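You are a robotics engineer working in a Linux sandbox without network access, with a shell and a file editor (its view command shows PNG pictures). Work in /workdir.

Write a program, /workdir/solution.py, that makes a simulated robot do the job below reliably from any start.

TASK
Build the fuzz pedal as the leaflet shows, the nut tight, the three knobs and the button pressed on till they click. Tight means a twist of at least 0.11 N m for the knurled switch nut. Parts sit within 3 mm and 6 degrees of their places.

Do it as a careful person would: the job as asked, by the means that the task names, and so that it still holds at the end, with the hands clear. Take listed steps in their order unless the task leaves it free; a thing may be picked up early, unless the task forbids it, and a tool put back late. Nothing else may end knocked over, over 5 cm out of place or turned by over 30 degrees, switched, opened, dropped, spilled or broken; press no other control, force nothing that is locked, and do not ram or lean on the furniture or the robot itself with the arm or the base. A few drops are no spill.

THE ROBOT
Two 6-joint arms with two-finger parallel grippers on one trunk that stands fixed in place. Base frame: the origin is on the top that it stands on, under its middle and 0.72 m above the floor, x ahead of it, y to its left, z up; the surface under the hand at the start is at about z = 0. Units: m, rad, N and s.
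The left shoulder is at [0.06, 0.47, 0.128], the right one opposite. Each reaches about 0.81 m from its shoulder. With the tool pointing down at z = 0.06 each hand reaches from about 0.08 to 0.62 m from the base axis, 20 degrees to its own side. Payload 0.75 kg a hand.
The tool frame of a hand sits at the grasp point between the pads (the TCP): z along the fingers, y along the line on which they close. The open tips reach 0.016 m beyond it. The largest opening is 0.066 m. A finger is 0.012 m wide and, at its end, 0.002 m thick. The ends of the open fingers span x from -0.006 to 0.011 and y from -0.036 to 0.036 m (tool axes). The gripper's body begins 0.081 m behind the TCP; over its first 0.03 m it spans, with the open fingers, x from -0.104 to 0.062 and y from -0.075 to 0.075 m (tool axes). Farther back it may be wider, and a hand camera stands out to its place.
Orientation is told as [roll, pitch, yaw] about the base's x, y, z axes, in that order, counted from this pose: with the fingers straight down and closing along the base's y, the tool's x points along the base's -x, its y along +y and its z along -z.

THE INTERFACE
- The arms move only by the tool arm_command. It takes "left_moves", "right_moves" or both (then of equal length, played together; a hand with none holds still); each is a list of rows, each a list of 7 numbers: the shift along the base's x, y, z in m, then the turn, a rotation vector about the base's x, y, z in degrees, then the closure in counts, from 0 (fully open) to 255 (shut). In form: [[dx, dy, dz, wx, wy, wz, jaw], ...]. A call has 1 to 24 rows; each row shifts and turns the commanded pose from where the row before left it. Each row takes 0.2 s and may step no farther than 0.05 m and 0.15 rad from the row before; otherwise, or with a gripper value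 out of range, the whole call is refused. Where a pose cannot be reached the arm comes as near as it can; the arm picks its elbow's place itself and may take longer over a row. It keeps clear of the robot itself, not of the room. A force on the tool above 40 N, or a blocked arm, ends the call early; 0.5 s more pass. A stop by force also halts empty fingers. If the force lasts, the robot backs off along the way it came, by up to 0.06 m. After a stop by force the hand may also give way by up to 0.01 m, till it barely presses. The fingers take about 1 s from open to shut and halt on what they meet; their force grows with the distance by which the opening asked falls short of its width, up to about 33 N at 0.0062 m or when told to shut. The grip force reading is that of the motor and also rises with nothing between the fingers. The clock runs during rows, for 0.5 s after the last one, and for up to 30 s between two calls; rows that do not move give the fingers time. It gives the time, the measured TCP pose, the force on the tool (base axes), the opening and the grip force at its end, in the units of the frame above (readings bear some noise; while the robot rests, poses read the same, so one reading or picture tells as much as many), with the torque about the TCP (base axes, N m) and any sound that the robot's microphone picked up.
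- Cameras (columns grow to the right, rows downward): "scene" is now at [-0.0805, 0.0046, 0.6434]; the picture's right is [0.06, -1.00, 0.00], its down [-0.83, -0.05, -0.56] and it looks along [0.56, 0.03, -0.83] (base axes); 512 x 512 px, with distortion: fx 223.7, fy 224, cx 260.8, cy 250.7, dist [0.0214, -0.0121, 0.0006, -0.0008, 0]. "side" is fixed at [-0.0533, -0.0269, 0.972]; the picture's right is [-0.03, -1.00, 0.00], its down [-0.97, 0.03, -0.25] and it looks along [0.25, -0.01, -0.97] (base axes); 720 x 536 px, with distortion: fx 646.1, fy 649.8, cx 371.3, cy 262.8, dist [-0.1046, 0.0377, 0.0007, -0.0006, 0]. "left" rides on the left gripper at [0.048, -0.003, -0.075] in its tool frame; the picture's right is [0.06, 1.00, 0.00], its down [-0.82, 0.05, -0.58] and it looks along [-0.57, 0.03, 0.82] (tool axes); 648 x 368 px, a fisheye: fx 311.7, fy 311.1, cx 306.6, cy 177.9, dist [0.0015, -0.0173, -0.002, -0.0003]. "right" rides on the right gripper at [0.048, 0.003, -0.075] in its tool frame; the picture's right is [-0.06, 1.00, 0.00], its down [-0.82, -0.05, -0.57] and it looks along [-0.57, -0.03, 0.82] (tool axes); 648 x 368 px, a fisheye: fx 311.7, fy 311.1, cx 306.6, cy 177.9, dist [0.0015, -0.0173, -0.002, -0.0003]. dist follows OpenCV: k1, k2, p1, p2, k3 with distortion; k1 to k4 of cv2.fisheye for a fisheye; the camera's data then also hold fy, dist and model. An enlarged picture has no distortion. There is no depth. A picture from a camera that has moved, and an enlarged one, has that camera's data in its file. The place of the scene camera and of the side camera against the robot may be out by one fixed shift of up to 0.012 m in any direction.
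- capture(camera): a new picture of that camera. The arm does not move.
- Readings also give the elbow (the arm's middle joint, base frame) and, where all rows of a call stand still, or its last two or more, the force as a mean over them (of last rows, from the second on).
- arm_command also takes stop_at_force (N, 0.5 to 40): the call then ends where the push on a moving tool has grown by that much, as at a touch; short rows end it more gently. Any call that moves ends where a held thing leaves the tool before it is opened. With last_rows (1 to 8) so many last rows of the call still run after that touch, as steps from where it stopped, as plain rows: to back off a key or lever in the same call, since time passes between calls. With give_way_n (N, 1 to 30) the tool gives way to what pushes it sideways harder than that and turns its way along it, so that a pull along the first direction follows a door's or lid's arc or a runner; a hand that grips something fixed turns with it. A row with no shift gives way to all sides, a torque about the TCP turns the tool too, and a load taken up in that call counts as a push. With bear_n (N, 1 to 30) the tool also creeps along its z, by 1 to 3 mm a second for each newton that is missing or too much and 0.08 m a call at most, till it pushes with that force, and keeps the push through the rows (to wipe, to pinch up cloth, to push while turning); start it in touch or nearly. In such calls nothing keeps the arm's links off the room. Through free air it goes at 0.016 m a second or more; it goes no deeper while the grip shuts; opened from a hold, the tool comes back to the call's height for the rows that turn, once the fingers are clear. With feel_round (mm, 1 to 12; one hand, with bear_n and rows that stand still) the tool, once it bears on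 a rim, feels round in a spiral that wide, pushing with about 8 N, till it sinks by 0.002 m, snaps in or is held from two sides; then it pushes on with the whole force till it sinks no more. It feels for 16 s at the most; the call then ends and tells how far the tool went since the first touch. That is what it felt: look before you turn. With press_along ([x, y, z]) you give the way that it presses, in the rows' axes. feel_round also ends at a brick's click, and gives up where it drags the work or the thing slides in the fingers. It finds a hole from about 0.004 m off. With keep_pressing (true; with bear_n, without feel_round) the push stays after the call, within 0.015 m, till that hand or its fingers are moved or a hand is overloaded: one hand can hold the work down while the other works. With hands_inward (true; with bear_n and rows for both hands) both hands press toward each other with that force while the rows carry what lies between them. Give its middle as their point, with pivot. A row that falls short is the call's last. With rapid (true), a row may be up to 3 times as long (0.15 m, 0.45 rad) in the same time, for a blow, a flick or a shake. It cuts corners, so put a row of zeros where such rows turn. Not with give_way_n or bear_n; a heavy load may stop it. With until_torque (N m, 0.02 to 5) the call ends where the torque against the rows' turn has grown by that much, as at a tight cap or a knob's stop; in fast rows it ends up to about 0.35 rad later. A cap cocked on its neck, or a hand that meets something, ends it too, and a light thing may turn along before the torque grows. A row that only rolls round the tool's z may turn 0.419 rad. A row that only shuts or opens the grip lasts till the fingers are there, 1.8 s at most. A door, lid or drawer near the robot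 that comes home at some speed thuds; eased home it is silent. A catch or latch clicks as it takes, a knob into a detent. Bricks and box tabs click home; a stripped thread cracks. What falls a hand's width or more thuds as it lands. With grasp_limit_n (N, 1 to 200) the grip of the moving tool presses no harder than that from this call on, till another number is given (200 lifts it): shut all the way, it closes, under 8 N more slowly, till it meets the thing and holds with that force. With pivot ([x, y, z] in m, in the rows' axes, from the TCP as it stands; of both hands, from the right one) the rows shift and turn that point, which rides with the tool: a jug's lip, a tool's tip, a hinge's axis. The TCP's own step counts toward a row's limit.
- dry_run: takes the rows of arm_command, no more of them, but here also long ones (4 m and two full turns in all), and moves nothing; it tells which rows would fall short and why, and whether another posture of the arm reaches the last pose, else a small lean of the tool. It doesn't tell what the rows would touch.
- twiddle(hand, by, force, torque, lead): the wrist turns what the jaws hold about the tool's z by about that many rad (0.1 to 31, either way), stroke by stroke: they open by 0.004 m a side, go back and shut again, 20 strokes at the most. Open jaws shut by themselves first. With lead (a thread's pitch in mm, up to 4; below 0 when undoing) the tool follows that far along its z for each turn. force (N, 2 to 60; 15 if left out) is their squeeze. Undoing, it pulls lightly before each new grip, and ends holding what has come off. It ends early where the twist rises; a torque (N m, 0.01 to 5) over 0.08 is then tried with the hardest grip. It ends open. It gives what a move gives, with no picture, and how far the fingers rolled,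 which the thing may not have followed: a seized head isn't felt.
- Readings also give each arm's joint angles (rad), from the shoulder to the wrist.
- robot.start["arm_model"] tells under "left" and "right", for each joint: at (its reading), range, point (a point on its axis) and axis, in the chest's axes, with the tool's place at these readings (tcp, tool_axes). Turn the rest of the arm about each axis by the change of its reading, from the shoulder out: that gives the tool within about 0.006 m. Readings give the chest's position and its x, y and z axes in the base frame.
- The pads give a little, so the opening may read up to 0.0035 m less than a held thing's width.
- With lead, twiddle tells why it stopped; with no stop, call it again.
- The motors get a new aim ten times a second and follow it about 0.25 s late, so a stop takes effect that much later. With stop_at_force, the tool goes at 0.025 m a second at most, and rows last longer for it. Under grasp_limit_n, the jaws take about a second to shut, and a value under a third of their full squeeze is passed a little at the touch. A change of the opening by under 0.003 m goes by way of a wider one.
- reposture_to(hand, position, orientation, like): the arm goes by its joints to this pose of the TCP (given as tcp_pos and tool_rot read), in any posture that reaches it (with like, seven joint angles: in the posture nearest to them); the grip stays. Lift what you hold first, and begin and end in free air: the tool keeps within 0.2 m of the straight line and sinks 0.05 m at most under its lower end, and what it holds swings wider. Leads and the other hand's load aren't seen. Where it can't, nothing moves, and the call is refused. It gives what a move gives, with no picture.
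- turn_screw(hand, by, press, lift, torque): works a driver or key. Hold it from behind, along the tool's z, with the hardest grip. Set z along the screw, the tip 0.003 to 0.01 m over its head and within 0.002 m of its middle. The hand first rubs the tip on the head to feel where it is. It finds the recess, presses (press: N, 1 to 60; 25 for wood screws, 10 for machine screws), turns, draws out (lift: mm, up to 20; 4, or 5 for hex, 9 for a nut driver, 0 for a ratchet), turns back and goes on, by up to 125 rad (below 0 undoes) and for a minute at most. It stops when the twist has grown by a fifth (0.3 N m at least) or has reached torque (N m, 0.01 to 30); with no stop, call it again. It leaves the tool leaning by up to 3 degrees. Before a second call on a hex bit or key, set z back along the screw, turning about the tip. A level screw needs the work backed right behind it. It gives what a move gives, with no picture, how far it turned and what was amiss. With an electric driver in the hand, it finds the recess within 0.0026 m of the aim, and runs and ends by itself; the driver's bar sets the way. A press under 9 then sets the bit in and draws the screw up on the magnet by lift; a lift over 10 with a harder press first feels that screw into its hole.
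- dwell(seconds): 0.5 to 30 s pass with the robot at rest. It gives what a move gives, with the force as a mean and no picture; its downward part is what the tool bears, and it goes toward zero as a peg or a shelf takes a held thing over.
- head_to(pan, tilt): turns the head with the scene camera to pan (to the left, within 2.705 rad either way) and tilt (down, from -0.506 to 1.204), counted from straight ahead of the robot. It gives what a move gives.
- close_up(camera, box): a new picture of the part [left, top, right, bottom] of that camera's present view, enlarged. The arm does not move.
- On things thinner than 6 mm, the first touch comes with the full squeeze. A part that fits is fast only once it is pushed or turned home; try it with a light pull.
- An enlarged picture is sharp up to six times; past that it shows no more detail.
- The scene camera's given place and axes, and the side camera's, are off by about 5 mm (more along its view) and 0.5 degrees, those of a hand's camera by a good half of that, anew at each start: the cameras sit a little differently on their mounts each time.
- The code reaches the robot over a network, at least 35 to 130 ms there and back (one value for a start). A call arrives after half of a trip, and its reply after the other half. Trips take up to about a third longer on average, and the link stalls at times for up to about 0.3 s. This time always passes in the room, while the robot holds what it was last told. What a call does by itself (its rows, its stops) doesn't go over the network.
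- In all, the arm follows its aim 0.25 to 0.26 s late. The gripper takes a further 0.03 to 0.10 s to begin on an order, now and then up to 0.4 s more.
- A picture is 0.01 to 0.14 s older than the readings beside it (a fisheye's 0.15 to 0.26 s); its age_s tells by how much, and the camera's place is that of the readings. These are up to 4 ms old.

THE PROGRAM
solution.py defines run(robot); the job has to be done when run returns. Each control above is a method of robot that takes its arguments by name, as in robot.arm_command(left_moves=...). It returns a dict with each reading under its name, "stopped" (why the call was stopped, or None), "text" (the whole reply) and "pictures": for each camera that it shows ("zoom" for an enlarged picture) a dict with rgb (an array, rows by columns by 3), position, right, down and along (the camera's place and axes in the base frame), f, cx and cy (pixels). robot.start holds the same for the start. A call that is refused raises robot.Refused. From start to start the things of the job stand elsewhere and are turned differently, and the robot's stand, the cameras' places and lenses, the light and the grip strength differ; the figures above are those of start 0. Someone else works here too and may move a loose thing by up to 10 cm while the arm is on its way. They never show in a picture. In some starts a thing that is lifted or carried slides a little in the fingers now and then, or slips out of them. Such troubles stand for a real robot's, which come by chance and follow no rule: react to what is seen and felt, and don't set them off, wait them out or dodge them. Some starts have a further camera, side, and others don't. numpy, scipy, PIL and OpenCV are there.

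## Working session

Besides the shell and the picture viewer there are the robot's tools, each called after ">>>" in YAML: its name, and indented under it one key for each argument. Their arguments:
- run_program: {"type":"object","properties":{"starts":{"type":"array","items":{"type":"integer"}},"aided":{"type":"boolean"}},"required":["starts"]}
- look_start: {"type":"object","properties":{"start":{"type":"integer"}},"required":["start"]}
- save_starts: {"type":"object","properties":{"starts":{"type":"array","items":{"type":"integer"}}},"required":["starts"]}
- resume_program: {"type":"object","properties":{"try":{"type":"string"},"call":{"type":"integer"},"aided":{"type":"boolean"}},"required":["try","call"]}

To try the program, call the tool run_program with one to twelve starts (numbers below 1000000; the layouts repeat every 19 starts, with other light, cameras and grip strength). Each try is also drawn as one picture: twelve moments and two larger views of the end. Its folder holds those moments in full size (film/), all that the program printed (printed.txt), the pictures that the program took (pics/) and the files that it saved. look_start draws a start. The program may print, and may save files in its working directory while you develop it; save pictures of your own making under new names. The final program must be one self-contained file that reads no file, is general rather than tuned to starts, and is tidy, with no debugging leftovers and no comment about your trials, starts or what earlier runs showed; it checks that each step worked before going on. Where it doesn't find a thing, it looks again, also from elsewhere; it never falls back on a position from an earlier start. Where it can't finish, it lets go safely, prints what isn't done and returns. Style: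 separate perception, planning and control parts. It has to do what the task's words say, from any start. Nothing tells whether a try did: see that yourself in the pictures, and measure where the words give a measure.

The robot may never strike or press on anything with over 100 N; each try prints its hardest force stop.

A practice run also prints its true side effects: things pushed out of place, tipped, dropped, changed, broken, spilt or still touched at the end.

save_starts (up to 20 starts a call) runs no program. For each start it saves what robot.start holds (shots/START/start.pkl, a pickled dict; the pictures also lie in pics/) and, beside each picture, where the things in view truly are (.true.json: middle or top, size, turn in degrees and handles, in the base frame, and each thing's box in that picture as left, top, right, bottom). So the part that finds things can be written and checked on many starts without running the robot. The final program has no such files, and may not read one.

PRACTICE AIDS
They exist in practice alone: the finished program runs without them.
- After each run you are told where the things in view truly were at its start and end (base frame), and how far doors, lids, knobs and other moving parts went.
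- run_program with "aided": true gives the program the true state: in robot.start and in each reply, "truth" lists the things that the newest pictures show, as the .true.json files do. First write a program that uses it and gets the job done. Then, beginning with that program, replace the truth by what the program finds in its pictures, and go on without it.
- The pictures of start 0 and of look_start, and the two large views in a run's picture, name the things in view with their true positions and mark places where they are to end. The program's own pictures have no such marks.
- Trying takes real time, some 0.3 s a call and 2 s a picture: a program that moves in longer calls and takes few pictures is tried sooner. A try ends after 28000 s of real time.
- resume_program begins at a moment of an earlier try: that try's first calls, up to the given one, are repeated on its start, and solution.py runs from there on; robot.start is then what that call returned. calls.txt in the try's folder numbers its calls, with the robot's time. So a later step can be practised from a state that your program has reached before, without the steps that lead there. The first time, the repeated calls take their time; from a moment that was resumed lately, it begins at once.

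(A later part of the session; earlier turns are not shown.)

```bash
cd /workdir && ls && wc -l src/* && cat src/00_head* src/10_geometry* src/20_shape*
```

```text
__pycache__
build.sh
lib.py
pics
runs
shots
solution.py
src
start0
tools
v
    25 src/00_head.py
    94 src/10_geometry.py
   130 src/20_shape.py
   218 src/25_parts.py
   236 src/30_fit.py
   115 src/35_belief.py
   266 src/40_survey.py
   204 src/45_eyes.py
    90 src/50_kinematics.py
   148 src/55_room.py
   124 src/60_grasps.py
   256 src/70_arm.py
   639 src/80_steps.py
  2545 total
"""Assemble the fuzz pedal: battery, circuit board, shell, washer, nut, three knobs, button.

The file has four parts: geometry helpers, perception (part models, edge fitting, the search of
the table, the estimate of where everything truly is), planning (kinematics, clearance, choice
of grasps) and control (arm servo, picking, fitting, the job itself).
Poses are 4x4 matrices; lengths are in metres unless a name or docstring says millimetres.
"""
import contextlib
import copy
import functools
import itertools
from dataclasses import dataclass, field

import cv2
import numpy as np
from scipy.linalg import block_diag
from scipy.spatial import ConvexHull
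from scipy.spatial.transform import Rotation

MM = 1e-3
DEG = np.pi / 180
EX, EY, EZ = np.eye(3)
HANDS = ("left", "right")


# ======================================================================================
# Geometry
# ======================================================================================

def rot(vector):
    return cv2.Rodrigues(np.asarray(vector, float))[0]


def rotvec(matrix):
    return cv2.Rodrigues(np.array(matrix, float))[0][:, 0]


def pose(position=(0, 0, 0), rotation=np.eye(3)):
    out = np.eye(4)
    out[:3, :3], out[:3, 3] = rotation, position
    return out


def inverse(frame):
    return pose(-frame[:3, :3].T @ frame[:3, 3], frame[:3, :3].T)


def apply(frame, points):
    return np.asarray(points, float) @ frame[:3, :3].T + frame[:3, 3]


def nudged(frame, step):
    """The frame shifted by step[:3] and turned by step[3:], both in its own axes."""
    return frame @ pose(step[:3], rot(step[3:]))


def offset(frame, other):
    """The step that `nudged` needs to bring `frame` to `other`."""
    between = inverse(frame) @ other
    return np.r_[between[:3, 3], rotvec(between[:3, :3])]


def shifted(frame, shift):
    """The frame moved along the outer axes."""
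    return pose(frame[:3, 3] + shift, frame[:3, :3])


def spun(frame, turns):
    """The frame turned about its own z by each of these angles (degrees)."""
    return [frame @ pose(rotation=rot(turn * DEG * EZ)) for turn in turns]


def blend(first, second, share):
    turn = rotvec(second[:3, :3] @ first[:3, :3].T)
    return pose(first[:3, 3] + share * (second[:3, 3] - first[:3, 3]), rot(share * turn) @ first[:3, :3])


def skew(v):
    return np.array([[0, -v[2], v[1]], [v[2], 0, -v[0]], [-v[1], v[0], 0]])


def unit(vector):
    vector = np.asarray(vector, float)
    return vector / np.maximum(np.linalg.norm(vector, axis=-1, keepdims=True), 1e-12)


def wrap(angle):
    return (angle + np.pi) % (2 * np.pi) - np.pi


def yaw_of(frame):
    return np.arctan2(frame[1, 0] - frame[0, 1], frame[0, 0] + frame[1, 1])


def tilt_of(frame):
    return np.arccos(np.clip(frame[2, 2], -1, 1))


def levelled(frame):
    """The frame laid flat on the table."""
    return pose((*frame[:2, 3], 0), rot(yaw_of(frame) * EZ))


def spread(shift, turn):
    """Covariance of a step with these standard deviations (a number or three for each)."""
    return np.diag(np.r_[np.broadcast_to(shift, 3), np.broadcast_to(turn, 3)] ** 2)


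def sliding(amount):
    """Covariance of a slide over a level surface by about this many millimetres and degrees."""
    return spread(np.array([amount, amount, 0]) * MM, np.array([0, 0, amount]) * DEG)


def carried_over(between):
    """Matrix that turns a small step of a frame into the step of `frame @ between`."""
    back = between[:3, :3].T
    return np.block([[back, -back @ skew(between[:3, 3])], [np.zeros((3, 3)), back]])


# ======================================================================================
# Perception: models of the parts
# ======================================================================================

class Shape:
    """Edges and solids of a part, given in millimetres in the part's own frame.

    An edge between two faces counts fully where it is an outline, and by its `crease` factor
    where both faces are in sight, since faces of one colour may differ little.
    """

    def __init__(self, spacing):
        self.spacing = spacing
        self.samples = np.zeros((0, 14))    # point, tangent, two face normals, weight, crease factor
        self.hulls, self.cones, self.outlined = [], [], []
        self.pieces = []                    # for each solid, points that span it

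    def _add(self, points, tangents, faces, weight, crease):
        if weight > 0:
            vectors = [np.broadcast_to(v, points.shape) for v in (points * MM, tangents, *faces)]
            self.samples = np.vstack([self.samples, np.c_[np.hstack(vectors), np.tile((weight, crease), (len(points), 1))]])

    def _shares(self, length):
        count = max(2, int(round(length / self.spacing)))
        return (np.arange(count) + 0.5) / count

    def line(self, start, end, faces=(EZ, -EZ), weight=1.0, crease=1.0):
        start, way = np.array(start, float), np.subtract(end, start)
        self._add(start + self._shares(np.linalg.norm(way))[:, None] * way, unit(way), faces, weight, crease)

    def rectangle(self, x, y, z, weight=1.0, crease=1.0, face=None):
        """A printed rectangle or, with `face`, the rim of a box's top or bottom."""
        corners = [(x[0], y[0], z), (x[1], y[0], z), (x[1], y[1], z), (x[0], y[1], z)]
        for k, side in enumerate((-EX, -EY, EX, EY)):
            self.line(corners[k], corners[k - 1], (EZ, EZ) if face is None else (face, side), weight, crease)

    def ring(self, x, y, z, radius, weight=1.0, crease=1.0, faces=(EZ, EZ), slope=0.0):
        """A printed ring or a hole or, with one face only, the rim of a round solid."""
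        angles = 2 * np.pi * self._shares(max(2 * np.pi * radius, 12 * self.spacing))
        out = np.c_[np.cos(angles), np.sin(angles), 0 * angles]
        self._add((x, y, z) + radius * out, np.cross(EZ, out), (*faces, out - slope * EZ)[:2], weight, crease)

    def bore(self, radius):
        """A hole in the middle of the underside."""
        self.ring(0, 0, 0, radius, faces=(-EZ, -EZ))

    def hull(self, corners):
        """A convex solid that hides things but adds no edges."""
        corners = np.array(corners, float) * MM
        self.hulls.append(np.unique(ConvexHull(corners).equations.round(7), axis=0))
        self.pieces.append(corners)

    def box(self, x, y, z, top=1.0, side=1.0, foot=1.0, crease=0.4):
        self.hull(list(itertools.product(x, y, z)))
        self.rectangle(x, y, z[1], top, crease, EZ)
        self.rectangle(x, y, z[0], foot, crease, -EZ)
        for i, j in itertools.product((0, 1), repeat=2):
            self.line((x[i], y[j], z[0]), (x[i], y[j], z[1]), ((2 * i - 1) * EX, (2 * j - 1) * EY), side, crease)

    def cone(self, x, y, z, radius, top=1.0, side=1.0, foot=1.0, crease=0.4):
        """An upright cylinder or, with two radii, the stump of a cone."""
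        radius = np.broadcast_to(radius, 2)
        solid = np.array([x, y, z[0], z[1], radius[0], radius[1]]) * MM
        slope = (radius[1] - radius[0]) / (z[1] - z[0])
        self.cones.append(solid)
        self.pieces.append(np.array([(x + r * np.cos(angle), y + r * np.sin(angle), h)
                                     for r, h in zip(radius, z) for angle in np.arange(12) * np.pi / 6]) * MM)
        self.ring(x, y, z[0], radius[0], foot, crease, [-EZ], slope)
        self.ring(x, y, z[1], radius[1], top, crease, [EZ], slope)
        if side > 0:
            self.outlined.append((solid, self._shares(z[1] - z[0]), side))

    def edges(self, eye):
        """Points, tangents and weights of all edges, with the round solids' outlines for this eye."""
        sight = eye - self.samples[:, :3]
        facing = sum((sight * self.samples[:, k:k + 3]).sum(1) > 0 for k in (6, 9))
        weights = [self.samples[:, 12] * np.where(facing == 2, self.samples[:, 13], facing)]
        points, tangents = [self.samples[:, :3]], [self.samples[:, 3:6]]
        for (x, y, z0, z1, r0, r1), shares, weight in self.outlined:
            slope, away = (r1 - r0) / (z1 - z0), np.hypot(eye[0] - x, eye[1] - y)
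            cosine = (r0 + slope * (eye[2] - z0)) / max(away, 1e-9)
            if abs(cosine) < 0.95:
                for sign in (-1, 1):
                    angle = np.arctan2(eye[1] - y, eye[0] - x) + sign * np.arccos(cosine)
                    out = np.array([np.cos(angle), np.sin(angle), 0])
                    way = (r1 - r0) * out + (z1 - z0) * EZ
                    points.append(np.array([x, y, z0]) + r0 * out + shares[:, None] * way)
                    tangents.append(np.tile(unit(way), (len(shares), 1)))
                    weights.append(np.full(len(shares), weight))
        return np.vstack(points), np.vstack(tangents), np.concatenate(weights)

    def hides(self, points, eye, margin):
        """Which points the solids, grown by the margin, hide from the eye."""
        rays = eye - points
        rays = np.where(np.abs(rays) < 1e-9, 1e-9, rays)
        hidden = np.zeros(len(points), bool)
        for planes in self.hulls:
            rate = rays @ planes[:, :3].T
            crossing = (margin - planes[:, 3] - points @ planes[:, :3].T) / np.where(rate == 0, 1e-12, rate)
            hidden |= np.where(rate < 0, crossing, 0).max(1) < np.where(rate >= 0, crossing, 1).min(1).clip(max=1)
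        flat = (rays[:, :2] ** 2).sum(1)
        for x, y, z0, z1, r0, r1 in self.cones:
            near, far = (z0 - margin - points[:, 2]) / rays[:, 2], (z1 + margin - points[:, 2]) / rays[:, 2]
            enter, leave = np.maximum(np.minimum(near, far), 0), np.minimum(np.maximum(near, far), 1)
            start = points[:, :2] - (x, y)
            closest = np.clip(-(start * rays[:, :2]).sum(1) / flat, enter, leave)
            for at in (closest, enter, leave):
                radius = r0 + (r1 - r0) * (points[:, 2] + at * rays[:, 2] - z0) / (z1 - z0) + margin
                hidden |= (enter < leave) & (np.linalg.norm(start + at[:, None] * rays[:, :2], axis=1) < radius)
        return hidden

    def distance(self, points):
        """How far each point lies outside the solids; near a corner the figure is a little low."""
        gaps = [(points @ planes[:, :3].T + planes[:, 3]).max(1) for planes in self.hulls]
        for x, y, z0, z1, r0, r1 in self.cones:
            aside = np.hypot(points[:, 0] - x, points[:, 1] - y) - max(r0, r1)
            gaps.append(np.maximum(aside, np.maximum(z0 - points[:, 2], points[:, 2] - z1)))
        return np.min(gaps, 0)

    def bounds(self):
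        points = np.vstack(self.pieces)
        return points.min(0), points.max(0)

    def corners(self):
        return np.array(list(itertools.product(*zip(*self.bounds()))))

    def middle(self):
        return np.mean(self.bounds(), 0)
```

```bash
cd /workdir && cat src/25_parts* src/30_fit* src/35_belief*
```

```text
# Part frames have their origin in the middle of the underside, with z up. The base's switch is at
# its -y end; the battery's terminals face its +x; a knob's pointer lies along its +y.
SWITCH = (0, -39)
SHAFTS = {"red": (-16, 40), "cream": (16, 40), "blue": (0, 16)}


def base_shape():
    shape = Shape(2.0)
    shape.box((-28.6, 28.6), (-55.6, 55.6), (0, 3.9), side=0, foot=0.4)
    for y in (-25, 5):
        shape.box((-19.9, 19.9), (y - 0.72, y + 0.72), (3.9, 7.7), crease=0)
    for sign in (-1, 1):
        shape.box((sign * 25.7 - 0.72, sign * 25.7 + 0.72), (-17.9, -2.1), (3.9, 7.7), crease=0)
        shape.cone(sign * 19, 14, (3.9, 9.9), 3.9)
        shape.cone(sign * 19, 14, (9.9, 16), 2, top=0, foot=0)
        shape.cone(sign * 19, 14, (16, 20), (2, 0.7), top=0, foot=0)
    shape.box((-19.9, 19.9), (44.3, 49.2), (3.9, 9.9), top=0.6, side=0.6, foot=0.6)
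    shape.box((-8.8, 8.8), (SWITCH[1] - 8.8, SWITCH[1] + 8.8), (3.9, 30), crease=0.2)
    return switch_shape(shape)


def switch_shape(shape):
    """Adds the switch's threaded bush and its plunger."""
    shape.cone(*SWITCH, (30, 43.5), 5.8, top=0.5, foot=0)
    shape.cone(*SWITCH, (43.5, 55.2), 4, foot=0, crease=0)
    shape.cone(*SWITCH, (55.2, 58), (4, 1.5), top=0, side=0.5, foot=0)
    return shape


def battery_shape():
    shape = Shape(1.3)
    shape.box((-22.8, 22.8), (-12.62, 12.62), (0.35, 16.6), crease=0.1)
    shape.rectangle((9.4, 21.3), (-11.2, 11.2), 17.3)
    return shape


def board_shape():
    shape = Shape(1.3)
    shape.box((-24.4, 24.4), (-21.9, 21.9), (0.1, 1.5), side=0, crease=0.1)
    for sign in (-1, 1):
        shape.ring(sign * 19, -16, 1.5, 2.58)
    for x, y in SHAFTS.values():
        shape.cone(x, y - 30, (1.5, 20.05), 7.8, crease=0.2)
        shape.cone(x, y - 30, (20.05, 31.7), 3, top=0.7, foot=0.5, crease=0)
        shape.cone(x, y - 30, (31.7, 33.8), (3, 1.05), top=0.5, side=0.5, foot=0, crease=0)
    return shape


def shell_shape():
    shape = Shape(2.0)
    shape.box((-29, 29), (-56, 56), (0, 29), crease=0.6)
    shape.ring(*SWITCH, 29, 6.53)
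    for x, y in SHAFTS.values():
        shape.ring(x, y, 29, 3.97)
    return shape


def ring_shape(outer, inner, height):
    shape = Shape(0.8)
    shape.cone(0, 0, (0, height), outer, crease=0.7)
    shape.ring(0, 0, height, inner)
    shape.bore(inner)
    return shape


def button_shape():
    shape = Shape(0.8)
    shape.cone(0, 0, (0, 10.8), 12)
    shape.ring(0, 0, 8, 12, weight=0.2, faces=[-EZ])
    shape.bore(4.3)
    return shape


def knob_shape(pointer=True):
    shape = Shape(0.8)
    shape.cone(0, 0, (0, 14.4), 8.45, crease=0.2)
    shape.cone(0, 0, (14.4, 16), (8.45, 7), foot=0, crease=0.2)
    shape.ring(0, 0, 10.1, 8.45, weight=0.2, faces=[-EZ])
    shape.bore(3.3)
    if pointer:
        shape.rectangle((-0.82, 0.82), (0, 7), 16.2, weight=2)
    return shape


FULL_OPENING = 66.0                     # mm
PADS = np.array([2.4, 0, 11]) * MM      # the middle of the pads in the tool frame


@functools.lru_cache(maxsize=64)
def finger_shape(opening):
    """Both fingers in the tool frame, at an opening in millimetres, as the hand's camera sees them."""
    shape = Shape(1.0)
    for sign in (-1, 1):
        inner, outer = sign * opening / 2, sign * (opening / 2 + 1.46)
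        shape.line((7.45, inner, 16), (-2.65, inner, 16), weight=3)
        shape.line((7.45, inner, 16), (7.45, outer, 16), weight=3)
        shape.line((-2.65, inner, 16), (-13.15, inner + sign * 2.91, -14))
        shape.line((7.45, outer, 16), (14.4, outer + sign * 10.44, -14))
        shape.hull([(2.4 + x * half, y, z) for x in (-1, 1) for half, y, z in (
            (4.8, inner + sign * 0.3, 15.7), (4.8, outer - sign * 0.3, 15.7),
            (25, inner + sign * 6.2, -44), (17, outer + sign * 20, -44))])
    return shape


def tray_shape(length, width):
    shape = Shape(4.0)
    shape.box((-length / 2, length / 2), (-width / 2, width / 2), (0, 8), side=0, foot=0.5)
    return shape


def solid(x, y, z):
    shape = Shape(10.0)
    shape.hull(list(itertools.product(x, y, z)))
    return shape


def pillar(*steps):
    """Upright cylinders on one axis, each given as (radius, foot, top)."""
    shape = Shape(3.0)
    for radius, foot, top in steps:
        shape.cone(0, 0, (foot, top), radius)
    return shape


def microphone_shape():
    shape = pillar((23, 225, 280), (21, 280, 340), (26, 340, 356), (5, 356, 400))
    for height in (238, 252, 266):
        shape.ring(0, 0, height, 23, faces=[-EZ])
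    return shape


def leaflet_shape():
    """The row of leaflets; the origin lies on their front foot line, and they lean back along x."""
    shape = Shape(10.0)
    shape.hull([(x, y, z) for y in (-900, 900) for x, z in ((0, 0), (200, 0), (200, 270), (95, 270))])
    return shape


@dataclass
class Grip:
    centre: tuple               # where the middle of the pads goes (mm)
    width: float                # of the part between the pads (mm)
    turns: tuple = tuple(range(0, 360, 15))     # of the closing line from the part's y (degrees)
    cost: float = 0.0           # how much less good it is than the best grip


@dataclass
class Part:
    label: str
    shape: Shape
    grips: list
    seat: tuple = (0, 0, 0)     # its place on the base (mm)
    stops: list = ()            # just above each thing that guides it: height over its seat and aim's tolerance (mm)
    round: bool = False         # whether every turn about its axis looks and fits the same


def knob_part(colour):
    return Part(colour + " knob", knob_shape(), [Grip((0, 0, 9.5), 17)], (*SHAFTS[colour], 34), [(14, 1)])


PARTS = {
    "base": Part("base", base_shape(), [Grip((*SWITCH, 21), 17.6, (0, 180)), Grip((*SWITCH, 21), 17.6, (90, 270), 4)]),
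    "battery": Part("battery", battery_shape(), [Grip((1, 0, 12), 48, (90, 270)), Grip((0, 0, 11), 26, (0, 180), 1)],
                    (-1, -10, 4), [(7, 0.7)]),
    "board": Part("circuit board", board_shape(), [Grip((0, 10, 13), 47.6, (90, 270)), Grip((0, -15, 15), 16, (90, 270), 3)],
                  (0, 30, 10), [(14, 0.8)]),
    "shell": Part("shell", shell_shape(), [Grip((0, -28, 19), 58, (90, 270)), Grip((0, 0, 19), 58, (90, 270), 2),
                                           Grip((0, 28, 19), 58, (90, 270), 4)],
                  (0, 0, 4), [(31, 1.2), (18.5, 0.8)]),
    "washer": Part("washer", ring_shape(10.45, 6.5, 2.5), [Grip((0, 0, 2), 21), Grip((0, 0, 4.2), 21, cost=2)],
                   (*SWITCH, 33), [(29, 1.2), (13, 0.45)], True),
    "nut": Part("nut", ring_shape(10.5, 6.4, 8), [Grip((0, 0, 6.5), 21)], (*SWITCH, 35.5),
                [(26.5, 1.2), (10.5, 0.45)], True),
    "red": knob_part("red"),
    "cream": knob_part("cream"),
    "blue": knob_part("blue"),
    "button": Part("button", button_shape(), [Grip((0, 0, 7), 24)], (*SWITCH, 50), [(12, 1)], True),
}
RINGS = ("washer", "nut")       # they are let go at their last stop and slide down the bush
CLICKING = (*SHAFTS, "button")
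PLAIN_KNOB = knob_shape(pointer=False)


def plain_shape(name):
    """A part's shape without what would tell how a knob is turned."""
    return PLAIN_KNOB if name in SHAFTS else PARTS[name].shape


def seat_of(name):
    return pose(np.array(PARTS[name].seat) * MM)


def swung(tool, frame):
    """The poses that a held part takes when it swings round the line between the pads."""
    pads = tool @ pose(PADS)
    return [pads @ pose(rotation=rot(swing * DEG * EY)) @ inverse(pads) @ frame for swing in range(-80, 81, 8)]


def turned_about_switch(frame):
    """The poses that the shell takes when the pedal turns along with the nut, and the one end for end."""
    switch = pose((*np.multiply(SWITCH, MM), 0))
    return [turned @ inverse(switch) for turned in spun(frame @ switch, range(-120, 25, 6))] + spun(frame, [180])


def cocked(base):
    """The poses of a ring that hangs askew on the end of the switch's bush."""
    top = base @ pose(np.array([*SWITCH, 43.5]) * MM)
    return [turned @ pose((0, 0.005, 0), rot(tilt * DEG * EX)) @ pose((0, -0.0065, 0))
            for turned in spun(top, range(0, 360, 30)) for tilt in (0, 18, 35)]


def resting(name, roll):
    """A part's pose on a level floor, with its middle over the origin, rolled over by so many degrees."""
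    shape = PARTS[name].shape
    frame = pose(rotation=rot(roll * DEG * (EY if name == "shell" else EX)))
    return shifted(frame, -np.r_[apply(frame, shape.middle())[:2], apply(frame, shape.corners())[:, 2].min()])


# ======================================================================================
# Perception: fitting a model's edges to a picture
# ======================================================================================

class View:
    """An enlarged (pinhole) picture with its brightness and colour gradients at several scales."""

    CHANNELS = np.array([[0.33, 0.45, 0.22], [0.9, -0.9, 0.0], [0.35, 0.35, -0.7]], np.float32)

    def __init__(self, picture):
        self.rgb = picture["rgb"]
        self.f, self.centre = float(picture["f"]), np.array([picture["cx"], picture["cy"]], float)
        self.size = np.array(self.rgb.shape[1::-1])
        self.frame = camera_frame(picture)
        self._levels = {}

    def project(self, points):
        return self.centre + self.f * points[:, :2] / np.maximum(points[:, 2:], 1e-4)

    def ray(self, pixels):
        pixels = np.atleast_2d(pixels)
        return np.c_[(pixels - self.centre) / self.f, np.ones(len(pixels))]

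    def level(self, level):
        """Gradients along x and y and the local brightness of the picture halved `level` times."""
        if level not in self._levels:
            image = cv2.transform(self.rgb.astype(np.float32), self.CHANNELS)
            for _ in range(level):
                image = cv2.pyrDown(image)
            image = cv2.GaussianBlur(image, (0, 0), 0.7)
            slopes = [cv2.Sobel(image, cv2.CV_32F, dx, 1 - dx, scale=0.125) for dx in (1, 0)]
            self._levels[level] = (*slopes, cv2.GaussianBlur(image[..., 0], (0, 0), 2.0) + 12)
        return self._levels[level]

    def oriented(self, level):
        """Edge strength for each of eight directions of the edge's normal, slightly widened."""
        if ("oriented", level) not in self._levels:
            gx, gy, light = self.level(level)
            xx, yy, xy = (gx * gx).sum(2), (gy * gy).sum(2), (gx * gy).sum(2)
            maps = []
            for angle in np.arange(8) * np.pi / 8:
                cos, sin = np.float32(np.cos(angle)), np.float32(np.sin(angle))
                across = cos * cos * xx + 2 * cos * sin * xy + sin * sin * yy
                power = np.maximum(across - 3 * (xx + yy - across), 0) / light ** 2
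                strength = power / (power + np.float32(0.045 ** 2))
                maps.append(cv2.GaussianBlur(strength, (0, 0), 0.8) - 0.6 * cv2.blur(strength, (9, 9)))
            self._levels["oriented", level] = maps
        return self._levels["oriented", level]


def camera_frame(picture):
    left, _, right = np.linalg.svd(np.array([picture["right"], picture["down"], picture["along"]], float).T)
    return pose(picture["position"], left @ right)


def visible_edges(view, shape, seen, blockers):
    """Pixels, normals, weights and pose derivatives of the edges in sight.

    `seen` is the part's pose in the camera frame; `blockers` lists (shape, pose in the camera
    frame, margin) of whatever may stand in front of it.
    """
    eye = inverse(seen)[:3, 3]
    points, tangents, weights = shape.edges(eye)
    in_camera = apply(seen, points)
    pixels = view.project(in_camera)
    keep = (weights > 0) & (in_camera[:, 2] > 0.02) & np.all((pixels > 4) & (pixels < view.size - 5), 1)
    keep[keep] = ~shape.hides(points[keep], eye, -0.12 * MM)
    for other, frame, margin in blockers:
        back = inverse(frame)
        keep[keep] = ~other.hides(apply(back, in_camera[keep]), back[:3, 3], margin)
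    points, in_camera, pixels = points[keep], in_camera[keep], pixels[keep]
    along = (view.project(in_camera + 1e-4 * tangents[keep] @ seen[:3, :3].T) - pixels) * in_camera[:, 2:] / view.f / 1e-4
    normals = unit(np.c_[-along[:, 1], along[:, 0]])
    depth = in_camera[:, 2:]
    by_shift = view.f / depth * np.c_[normals, -(normals * in_camera[:, :2]).sum(1) / depth[:, 0]] @ seen[:3, :3]
    weights = weights[keep] * np.clip(np.linalg.norm(along, axis=1), 0, 1)
    return pixels, normals, weights, np.c_[by_shift, np.cross(points, by_shift)]


def edge_peaks(view, level, pixels, normals, reach):
    """Offsets (in full-size pixels) and strengths of the edges found along each normal."""
    scale = 2 ** level
    steps = np.arange(-reach - 1, reach + 2, dtype=np.float32)
    tangents = np.c_[normals[:, 1], -normals[:, 0]]
    grid = (pixels[:, None, None] / scale + steps[None, :, None, None] * normals[:, None, None]
            + np.array([-2.0, 0, 2.0])[None, None, :, None] * tangents[:, None, None])
    grid = grid.reshape(len(pixels), -1, 2).astype(np.float32)
    gx, gy, light = (cv2.remap(image, grid, None, cv2.INTER_LINEAR, borderMode=cv2.BORDER_REPLICATE)
                     .reshape(len(pixels), len(steps), 3, -1).mean(2) for image in view.level(level))
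    nx, ny = normals[:, 0, None, None], normals[:, 1, None, None]
    across, along = ((gx * nx + gy * ny) ** 2).sum(2), ((gx * ny - gy * nx) ** 2).sum(2)
    size = np.sqrt(across)
    before, here, after = size[:, :-2], size[:, 1:-1], size[:, 2:]
    around = np.minimum(np.roll(size, 3, 1), np.roll(size, -3, 1))[:, 1:-1]
    power = np.maximum((here - 0.7 * np.minimum(around, here)) ** 2 - 4 * along[:, 1:-1], 0)
    strength = ((here >= before) & (here > after)) * np.sqrt(power) / light[:, 1:-1, 0]
    offsets = steps[1:-1] + np.clip(0.5 * (before - after) / np.minimum(before - 2 * here + after, -1e-6), -0.5, 0.5)
    return offsets * scale, strength


@dataclass
class Fit:
    seen: np.ndarray            # the part's pose in the camera frame
    information: np.ndarray     # what the picture alone says about a step of that pose
    score: float                # share of the expected edges that were found
    support: float              # weight of the edges found

    @property
    def merit(self):
        """The edges found less most of those missed; unlike the score, it does not favour a part's plainer side."""
        return self.support * (1.8 - 0.8 / max(self.score, 1e-6))


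def match_edges(offsets, strength, predicted, width):
    """Where each sample's edge most likely lies, how sure that is, and how well it is met."""
    near = np.exp(-0.5 * ((offsets - predicted[:, None]) / width) ** 2)
    power = strength ** 2
    votes = near * power / (power + 0.08 ** 2)
    total = votes.sum(1) + 1e-9
    return (votes * offsets).sum(1) / total, total / (total + 0.1), (near * power / (power + 0.03 ** 2)).max(1)


def refine(view, shape, seen, prior, covariance, blockers=(), levels=(2, 1, 0, 0)):
    """Pull the pose onto the picture's edges, from coarse to fine, held near the prior pose."""
    stiffness = np.linalg.inv(covariance)
    fit = Fit(seen, np.zeros((6, 6)), 0.0, 0.0)
    for level in levels:
        pixels, normals, weights, slopes = visible_edges(view, shape, fit.seen, blockers)
        if len(pixels) < 12:
            return Fit(fit.seen, np.zeros((6, 6)), 0.0, 0.0)
        offsets, strength = edge_peaks(view, level, pixels, normals, 7)
        error, step = offset(prior, fit.seen), np.zeros(6)
        noise = np.hypot(0.5 * 2 ** level, 0.06 * MM * view.f / np.linalg.norm(fit.seen[:3, 3]))
        worth = weights * min(1.0, 40 / weights.sum()) / noise ** 2
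        for width in np.array([2.6, 2.6, 1.9, 1.9, 1.4, 1.4, 1.1, 1.1]) * 2 ** level:
            target, sure, _ = match_edges(offsets, strength, slopes @ step, width)
            information = slopes.T @ (slopes * (sure * worth)[:, None])
            step = np.linalg.solve(information + stiffness, slopes.T @ (sure * worth * target) - stiffness @ error)
        found = match_edges(offsets, strength, slopes @ step, 1.3 * 2 ** level)[2] @ weights
        fit = Fit(nudged(fit.seen, step), information, found / weights.sum(), found)
    return fit


def slide(view, shape, seen, radius, level, blockers=()):
    """The best shift of the model across the picture within `radius` pixels: (score, shifted pose)."""
    pixels, normals, weights, _ = visible_edges(view, shape, seen, blockers)
    if len(pixels) < 12:
        return -1.0, seen
    every = max(1, len(pixels) // 140)
    pixels, normals, weights = pixels[::every], normals[::every], weights[::every]
    scale = 2 ** level
    reach = int(np.ceil(radius / scale))
    maps = view.oriented(level)
    height, width = maps[0].shape
    bins = np.round(np.arctan2(normals[:, 1], normals[:, 0]) / (np.pi / 8)).astype(int) % 8
    total = np.zeros((2 * reach + 1, 2 * reach + 1), np.float32)
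    for (u, v), direction, weight in zip(np.round(pixels / scale).astype(int) - reach, bins, weights.astype(np.float32)):
        u0, v0, u1, v1 = max(u, 0), max(v, 0), min(u + 2 * reach + 1, width), min(v + 2 * reach + 1, height)
        total[v0 - v:v1 - v, u0 - u:u1 - u] += weight * maps[direction][v0:v1, u0:u1]
    row, column = np.unravel_index(np.argmax(total), total.shape)
    middle = pixels.mean(0)
    old, new = unit(view.ray([middle, middle + scale * np.array([column - reach, row - reach])]))
    return total[row, column] / (weights.sum() + 3), pose(rotation=rot(np.cross(old, new))) @ seen


def guesses(view, shape, prior, covariance, blockers, level):
    """Poses round the prior that differ in the model's size and turn, spaced to suit the level."""
    _, normals, weights, slopes = visible_edges(view, shape, prior, blockers)
    if len(weights) < 12:
        return [prior]
    root = np.linalg.cholesky(covariance)
    scale = np.sqrt(weights / weights.sum())[:, None]
    moves = scale * slopes @ root
    moves -= scale * normals @ np.linalg.lstsq(scale * normals, moves, rcond=None)[0]
    _, sizes, ways = np.linalg.svd(moves, full_matrices=False)
    spacing = 1.5 * 2 ** level
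    while np.prod(2 * (counts := np.floor(2.5 * sizes / spacing + 0.3).astype(int)) + 1) > 80:
        spacing *= 1.15
    steps = [np.array(index) * spacing / np.maximum(sizes, 1e-6)
             for index in itertools.product(*(range(-n, n + 1) for n in counts))]
    return [nudged(prior, root @ ways.T @ step) for step in steps if step @ step < 12]


def level_for(shape, per_metre):
    """How often a picture may be halved for a search while the part stays recognisable."""
    return int(np.clip(np.log2(np.ptp(shape.corners(), axis=0).max() * per_metre / 45), 0, 2))


def locate(view, shape, priors, covariance, blockers=(), keep=3):
    """Search the picture round each prior pose and return the fit that explains it best."""
    middle = shape.middle()
    per_metre = view.f / max(np.linalg.norm(apply(priors[0], middle)), 0.03)
    to_middle = carried_over(pose(middle))[:3]
    across = priors[0][:3, :3] @ to_middle
    across -= np.outer(unit(apply(priors[0], middle)), unit(apply(priors[0], middle)) @ across)
    radius = 3 * np.sqrt(np.linalg.eigvalsh(across @ covariance @ across.T)[-1]) * per_metre + 8
    level = level_for(shape, per_metre)
    tried = [(*slide(view, shape, guess, radius, level, blockers), prior)
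             for prior in priors for guess in guesses(view, shape, prior, covariance, blockers, level)]
    tried.sort(key=lambda entry: -entry[0])
    levels = (*range(level, 0, -1), 0, 0)
    stiffness = np.linalg.inv(covariance)
    fits = []
    for _, start, prior in tried[:max(keep, len(tried) // 10)]:
        fit = refine(view, shape, start, prior, covariance, blockers, (level, *levels))
        error = offset(prior, fit.seen)
        fits.append((fit.support / (fit.support / max(fit.score, 1e-6) + 8) - 0.002 * error @ stiffness @ error, fit))
    return max(fits, key=lambda entry: entry[0])[1]


def best_of(view, shape, candidates, reach, covariance, blockers=(), keep=6):
    """The best fit among many candidate poses, each of which may lie `reach` off across the picture."""
    per_metre = view.f / np.linalg.norm(candidates[0][:3, 3])
    slid = [slide(view, shape, seen, reach * per_metre, level_for(shape, per_metre), blockers) for seen in candidates]
    slid.sort(key=lambda entry: -entry[0])
    return max((locate(view, shape, [seen], covariance, blockers, keep=2) for _, seen in slid[:keep]), key=lambda fit: fit.score)


def colours_at(view, seen, points):
    """The picture's colours at points of a part's frame, given as an array of rows by columns by 3."""
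    pixels = view.project(apply(seen, points.reshape(-1, 3))).reshape(*points.shape[:2], 2).astype(np.float32)
    return cv2.remap(view.rgb.astype(np.float32), pixels, None, cv2.INTER_LINEAR, borderMode=cv2.BORDER_REPLICATE)


def pointer_turn(view, seen):
    """By how much a knob's pointer is turned from the y of the fitted pose, and how clearly it shows."""
    turns, radii = np.arange(180) * 2 * DEG, np.linspace(2.5, 6, 8) * MM
    points = np.dstack([-np.outer(radii, np.sin(turns)), np.outer(radii, np.cos(turns)), np.full((8, 180), 16.1 * MM)])
    light = np.log(colours_at(view, seen, points) + 10)
    beside = np.roll(light, 15, 1), np.roll(light, -15, 1)
    stripe = np.median(np.minimum(*(np.linalg.norm(light - side, axis=2) for side in beside)), 0)
    stripe = np.convolve(np.tile(stripe, 3), np.ones(7) / 7, "same")[180:360]
    near = np.abs(wrap(turns - turns[np.argmax(stripe)])) < 25 * DEG
    return np.angle((stripe[near] ** 2 * np.exp(1j * turns[near])).sum()), stripe.max() - stripe[~near].max()


# ======================================================================================
# Perception: one joint estimate of where hands, cameras and things truly are
# ======================================================================================

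class Belief:
    """A Kalman filter over a tree of frames whose root, None, is the robot's base frame.

    A hand hangs on its arm's read joint angles plus two unknown errors for each joint: a lasting
    bias, and a play that changes whenever the joint turns.
    """

    BIAS = np.array([15, 20, 20, 40, 40, 40]) * 1e-3
    PLAY = np.array([1.2, 1.5, 2.0, 4.0, 4.0, 4.0]) * 1e-3

    def __init__(self):
        self.parent, self.local, self.block = {}, {}, {}
        self.shapes, self.chains, self.angles = {}, {}, {}
        self.covariance = np.zeros((0, 0))

    def add_arm(self, hand, chain, angles):
        self.chains[hand], self.angles[hand] = chain, angles
        self.place(hand + " bias", None, np.zeros(6), np.diag(self.BIAS ** 2))
        self.place(hand + " play", None, np.zeros(6), np.diag(self.PLAY ** 2))
        self.place(hand, None, pose(), spread(0.5 * MM, 0.15 * DEG))

    def place(self, name, parent, local, covariance):
        """Set a frame anew, forgetting what was known of it."""
        if name not in self.block:
            self.block[name] = slice(len(self.covariance), len(self.covariance) + 6)
            self.covariance = block_diag(self.covariance, covariance)
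        block = self.block[name]
        self.covariance[block, :] = self.covariance[:, block] = 0
        self.covariance[block, block] = covariance
        self.parent[name], self.local[name] = parent, local

    def loosen(self, name, covariance):
        self.covariance[self.block[name], self.block[name]] += covariance

    def attach(self, name, parent):
        """Let a frame ride on another one from now on."""
        local, slopes = self._between(parent, name)
        change = np.eye(len(self.covariance))
        change[self.block[name]] = slopes
        self.covariance = change @ self.covariance @ change.T
        self.parent[name], self.local[name] = parent, local

    def restate(self, name, change):
        """Replace a frame by one that is fixed to it, as when a part turns out to lie the other way round."""
        block, slopes = self.block[name], carried_over(change)
        self.local[name] = self.local[name] @ change
        self.covariance[block, :] = slopes @ self.covariance[block, :]
        self.covariance[:, block] = self.covariance[:, block] @ slopes.T

    def riders(self, name):
        """The things that ride on a frame."""
        return [other for other in self.shapes if self.parent[other] == name]

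    def goes_with_hand(self, name):
        return name is not None and (name in HANDS or self.goes_with_hand(self.parent[name]))

    def arm_moved(self, hand, angles):
        kept = np.exp(-np.abs(angles - self.angles[hand]) / 0.04 - 0.02)
        block = self.block[hand + " play"]
        self.covariance[block, :] *= kept[:, None]
        self.covariance[:, block] *= kept
        self.covariance[block, block] += np.diag((1 - kept ** 2) * self.PLAY ** 2)
        self.local[hand + " play"] *= kept
        self.angles[hand] = angles

    def true_chain(self, hand):
        """The arm's kinematics from read joint angles to where the fingers truly are."""
        chain = copy.copy(self.chains[hand])
        chain.zero = chain.zero - self.local[hand + " bias"] - self.local[hand + " play"]
        chain.tool = chain.tool @ self.local[hand]
        return chain

    def _frame(self, name):
        slopes = np.zeros((6, len(self.covariance)))
        if name is None:
            return pose(), slopes
        if name in self.chains:
            frame, by_joint = self.true_chain(name).jacobian(self.angles[name])
            slopes[:, self.block[name + " bias"]] = slopes[:, self.block[name + " play"]] = by_joint
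        else:
            above, slopes = self._frame(self.parent[name])
            frame, slopes = above @ self.local[name], carried_over(self.local[name]) @ slopes
        slopes[:, self.block[name]] += np.eye(6)
        return frame, slopes

    def _between(self, outer, name):
        (first, first_slopes), (second, second_slopes) = self._frame(outer), self._frame(name)
        between = inverse(first) @ second
        return between, second_slopes - carried_over(between) @ first_slopes

    def pose(self, name, outer=None):
        return self._between(outer, name)[0]

    def doubt(self, name, outer=None):
        slopes = self._between(outer, name)[1]
        return slopes @ self.covariance @ slopes.T

    def observe(self, name, outer, measured, information):
        """Take in a measurement of one frame's pose in another; it may leave directions open."""
        start, change = dict(self.local), np.zeros(len(self.covariance))
        for _ in range(3):
            between, slopes = self._between(outer, name)
            reach = self.covariance @ slopes.T
            gain = reach @ np.linalg.solve(np.eye(6) + information @ slopes @ reach, information)
            change = gain @ (offset(between, measured) + slopes @ change)
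            for key, block in self.block.items():
                self.local[key] = start[key] + change[block] if start[key].ndim == 1 else nudged(start[key], change[block])
        self.covariance -= gain @ reach.T
        self.covariance = (self.covariance + self.covariance.T) / 2
```

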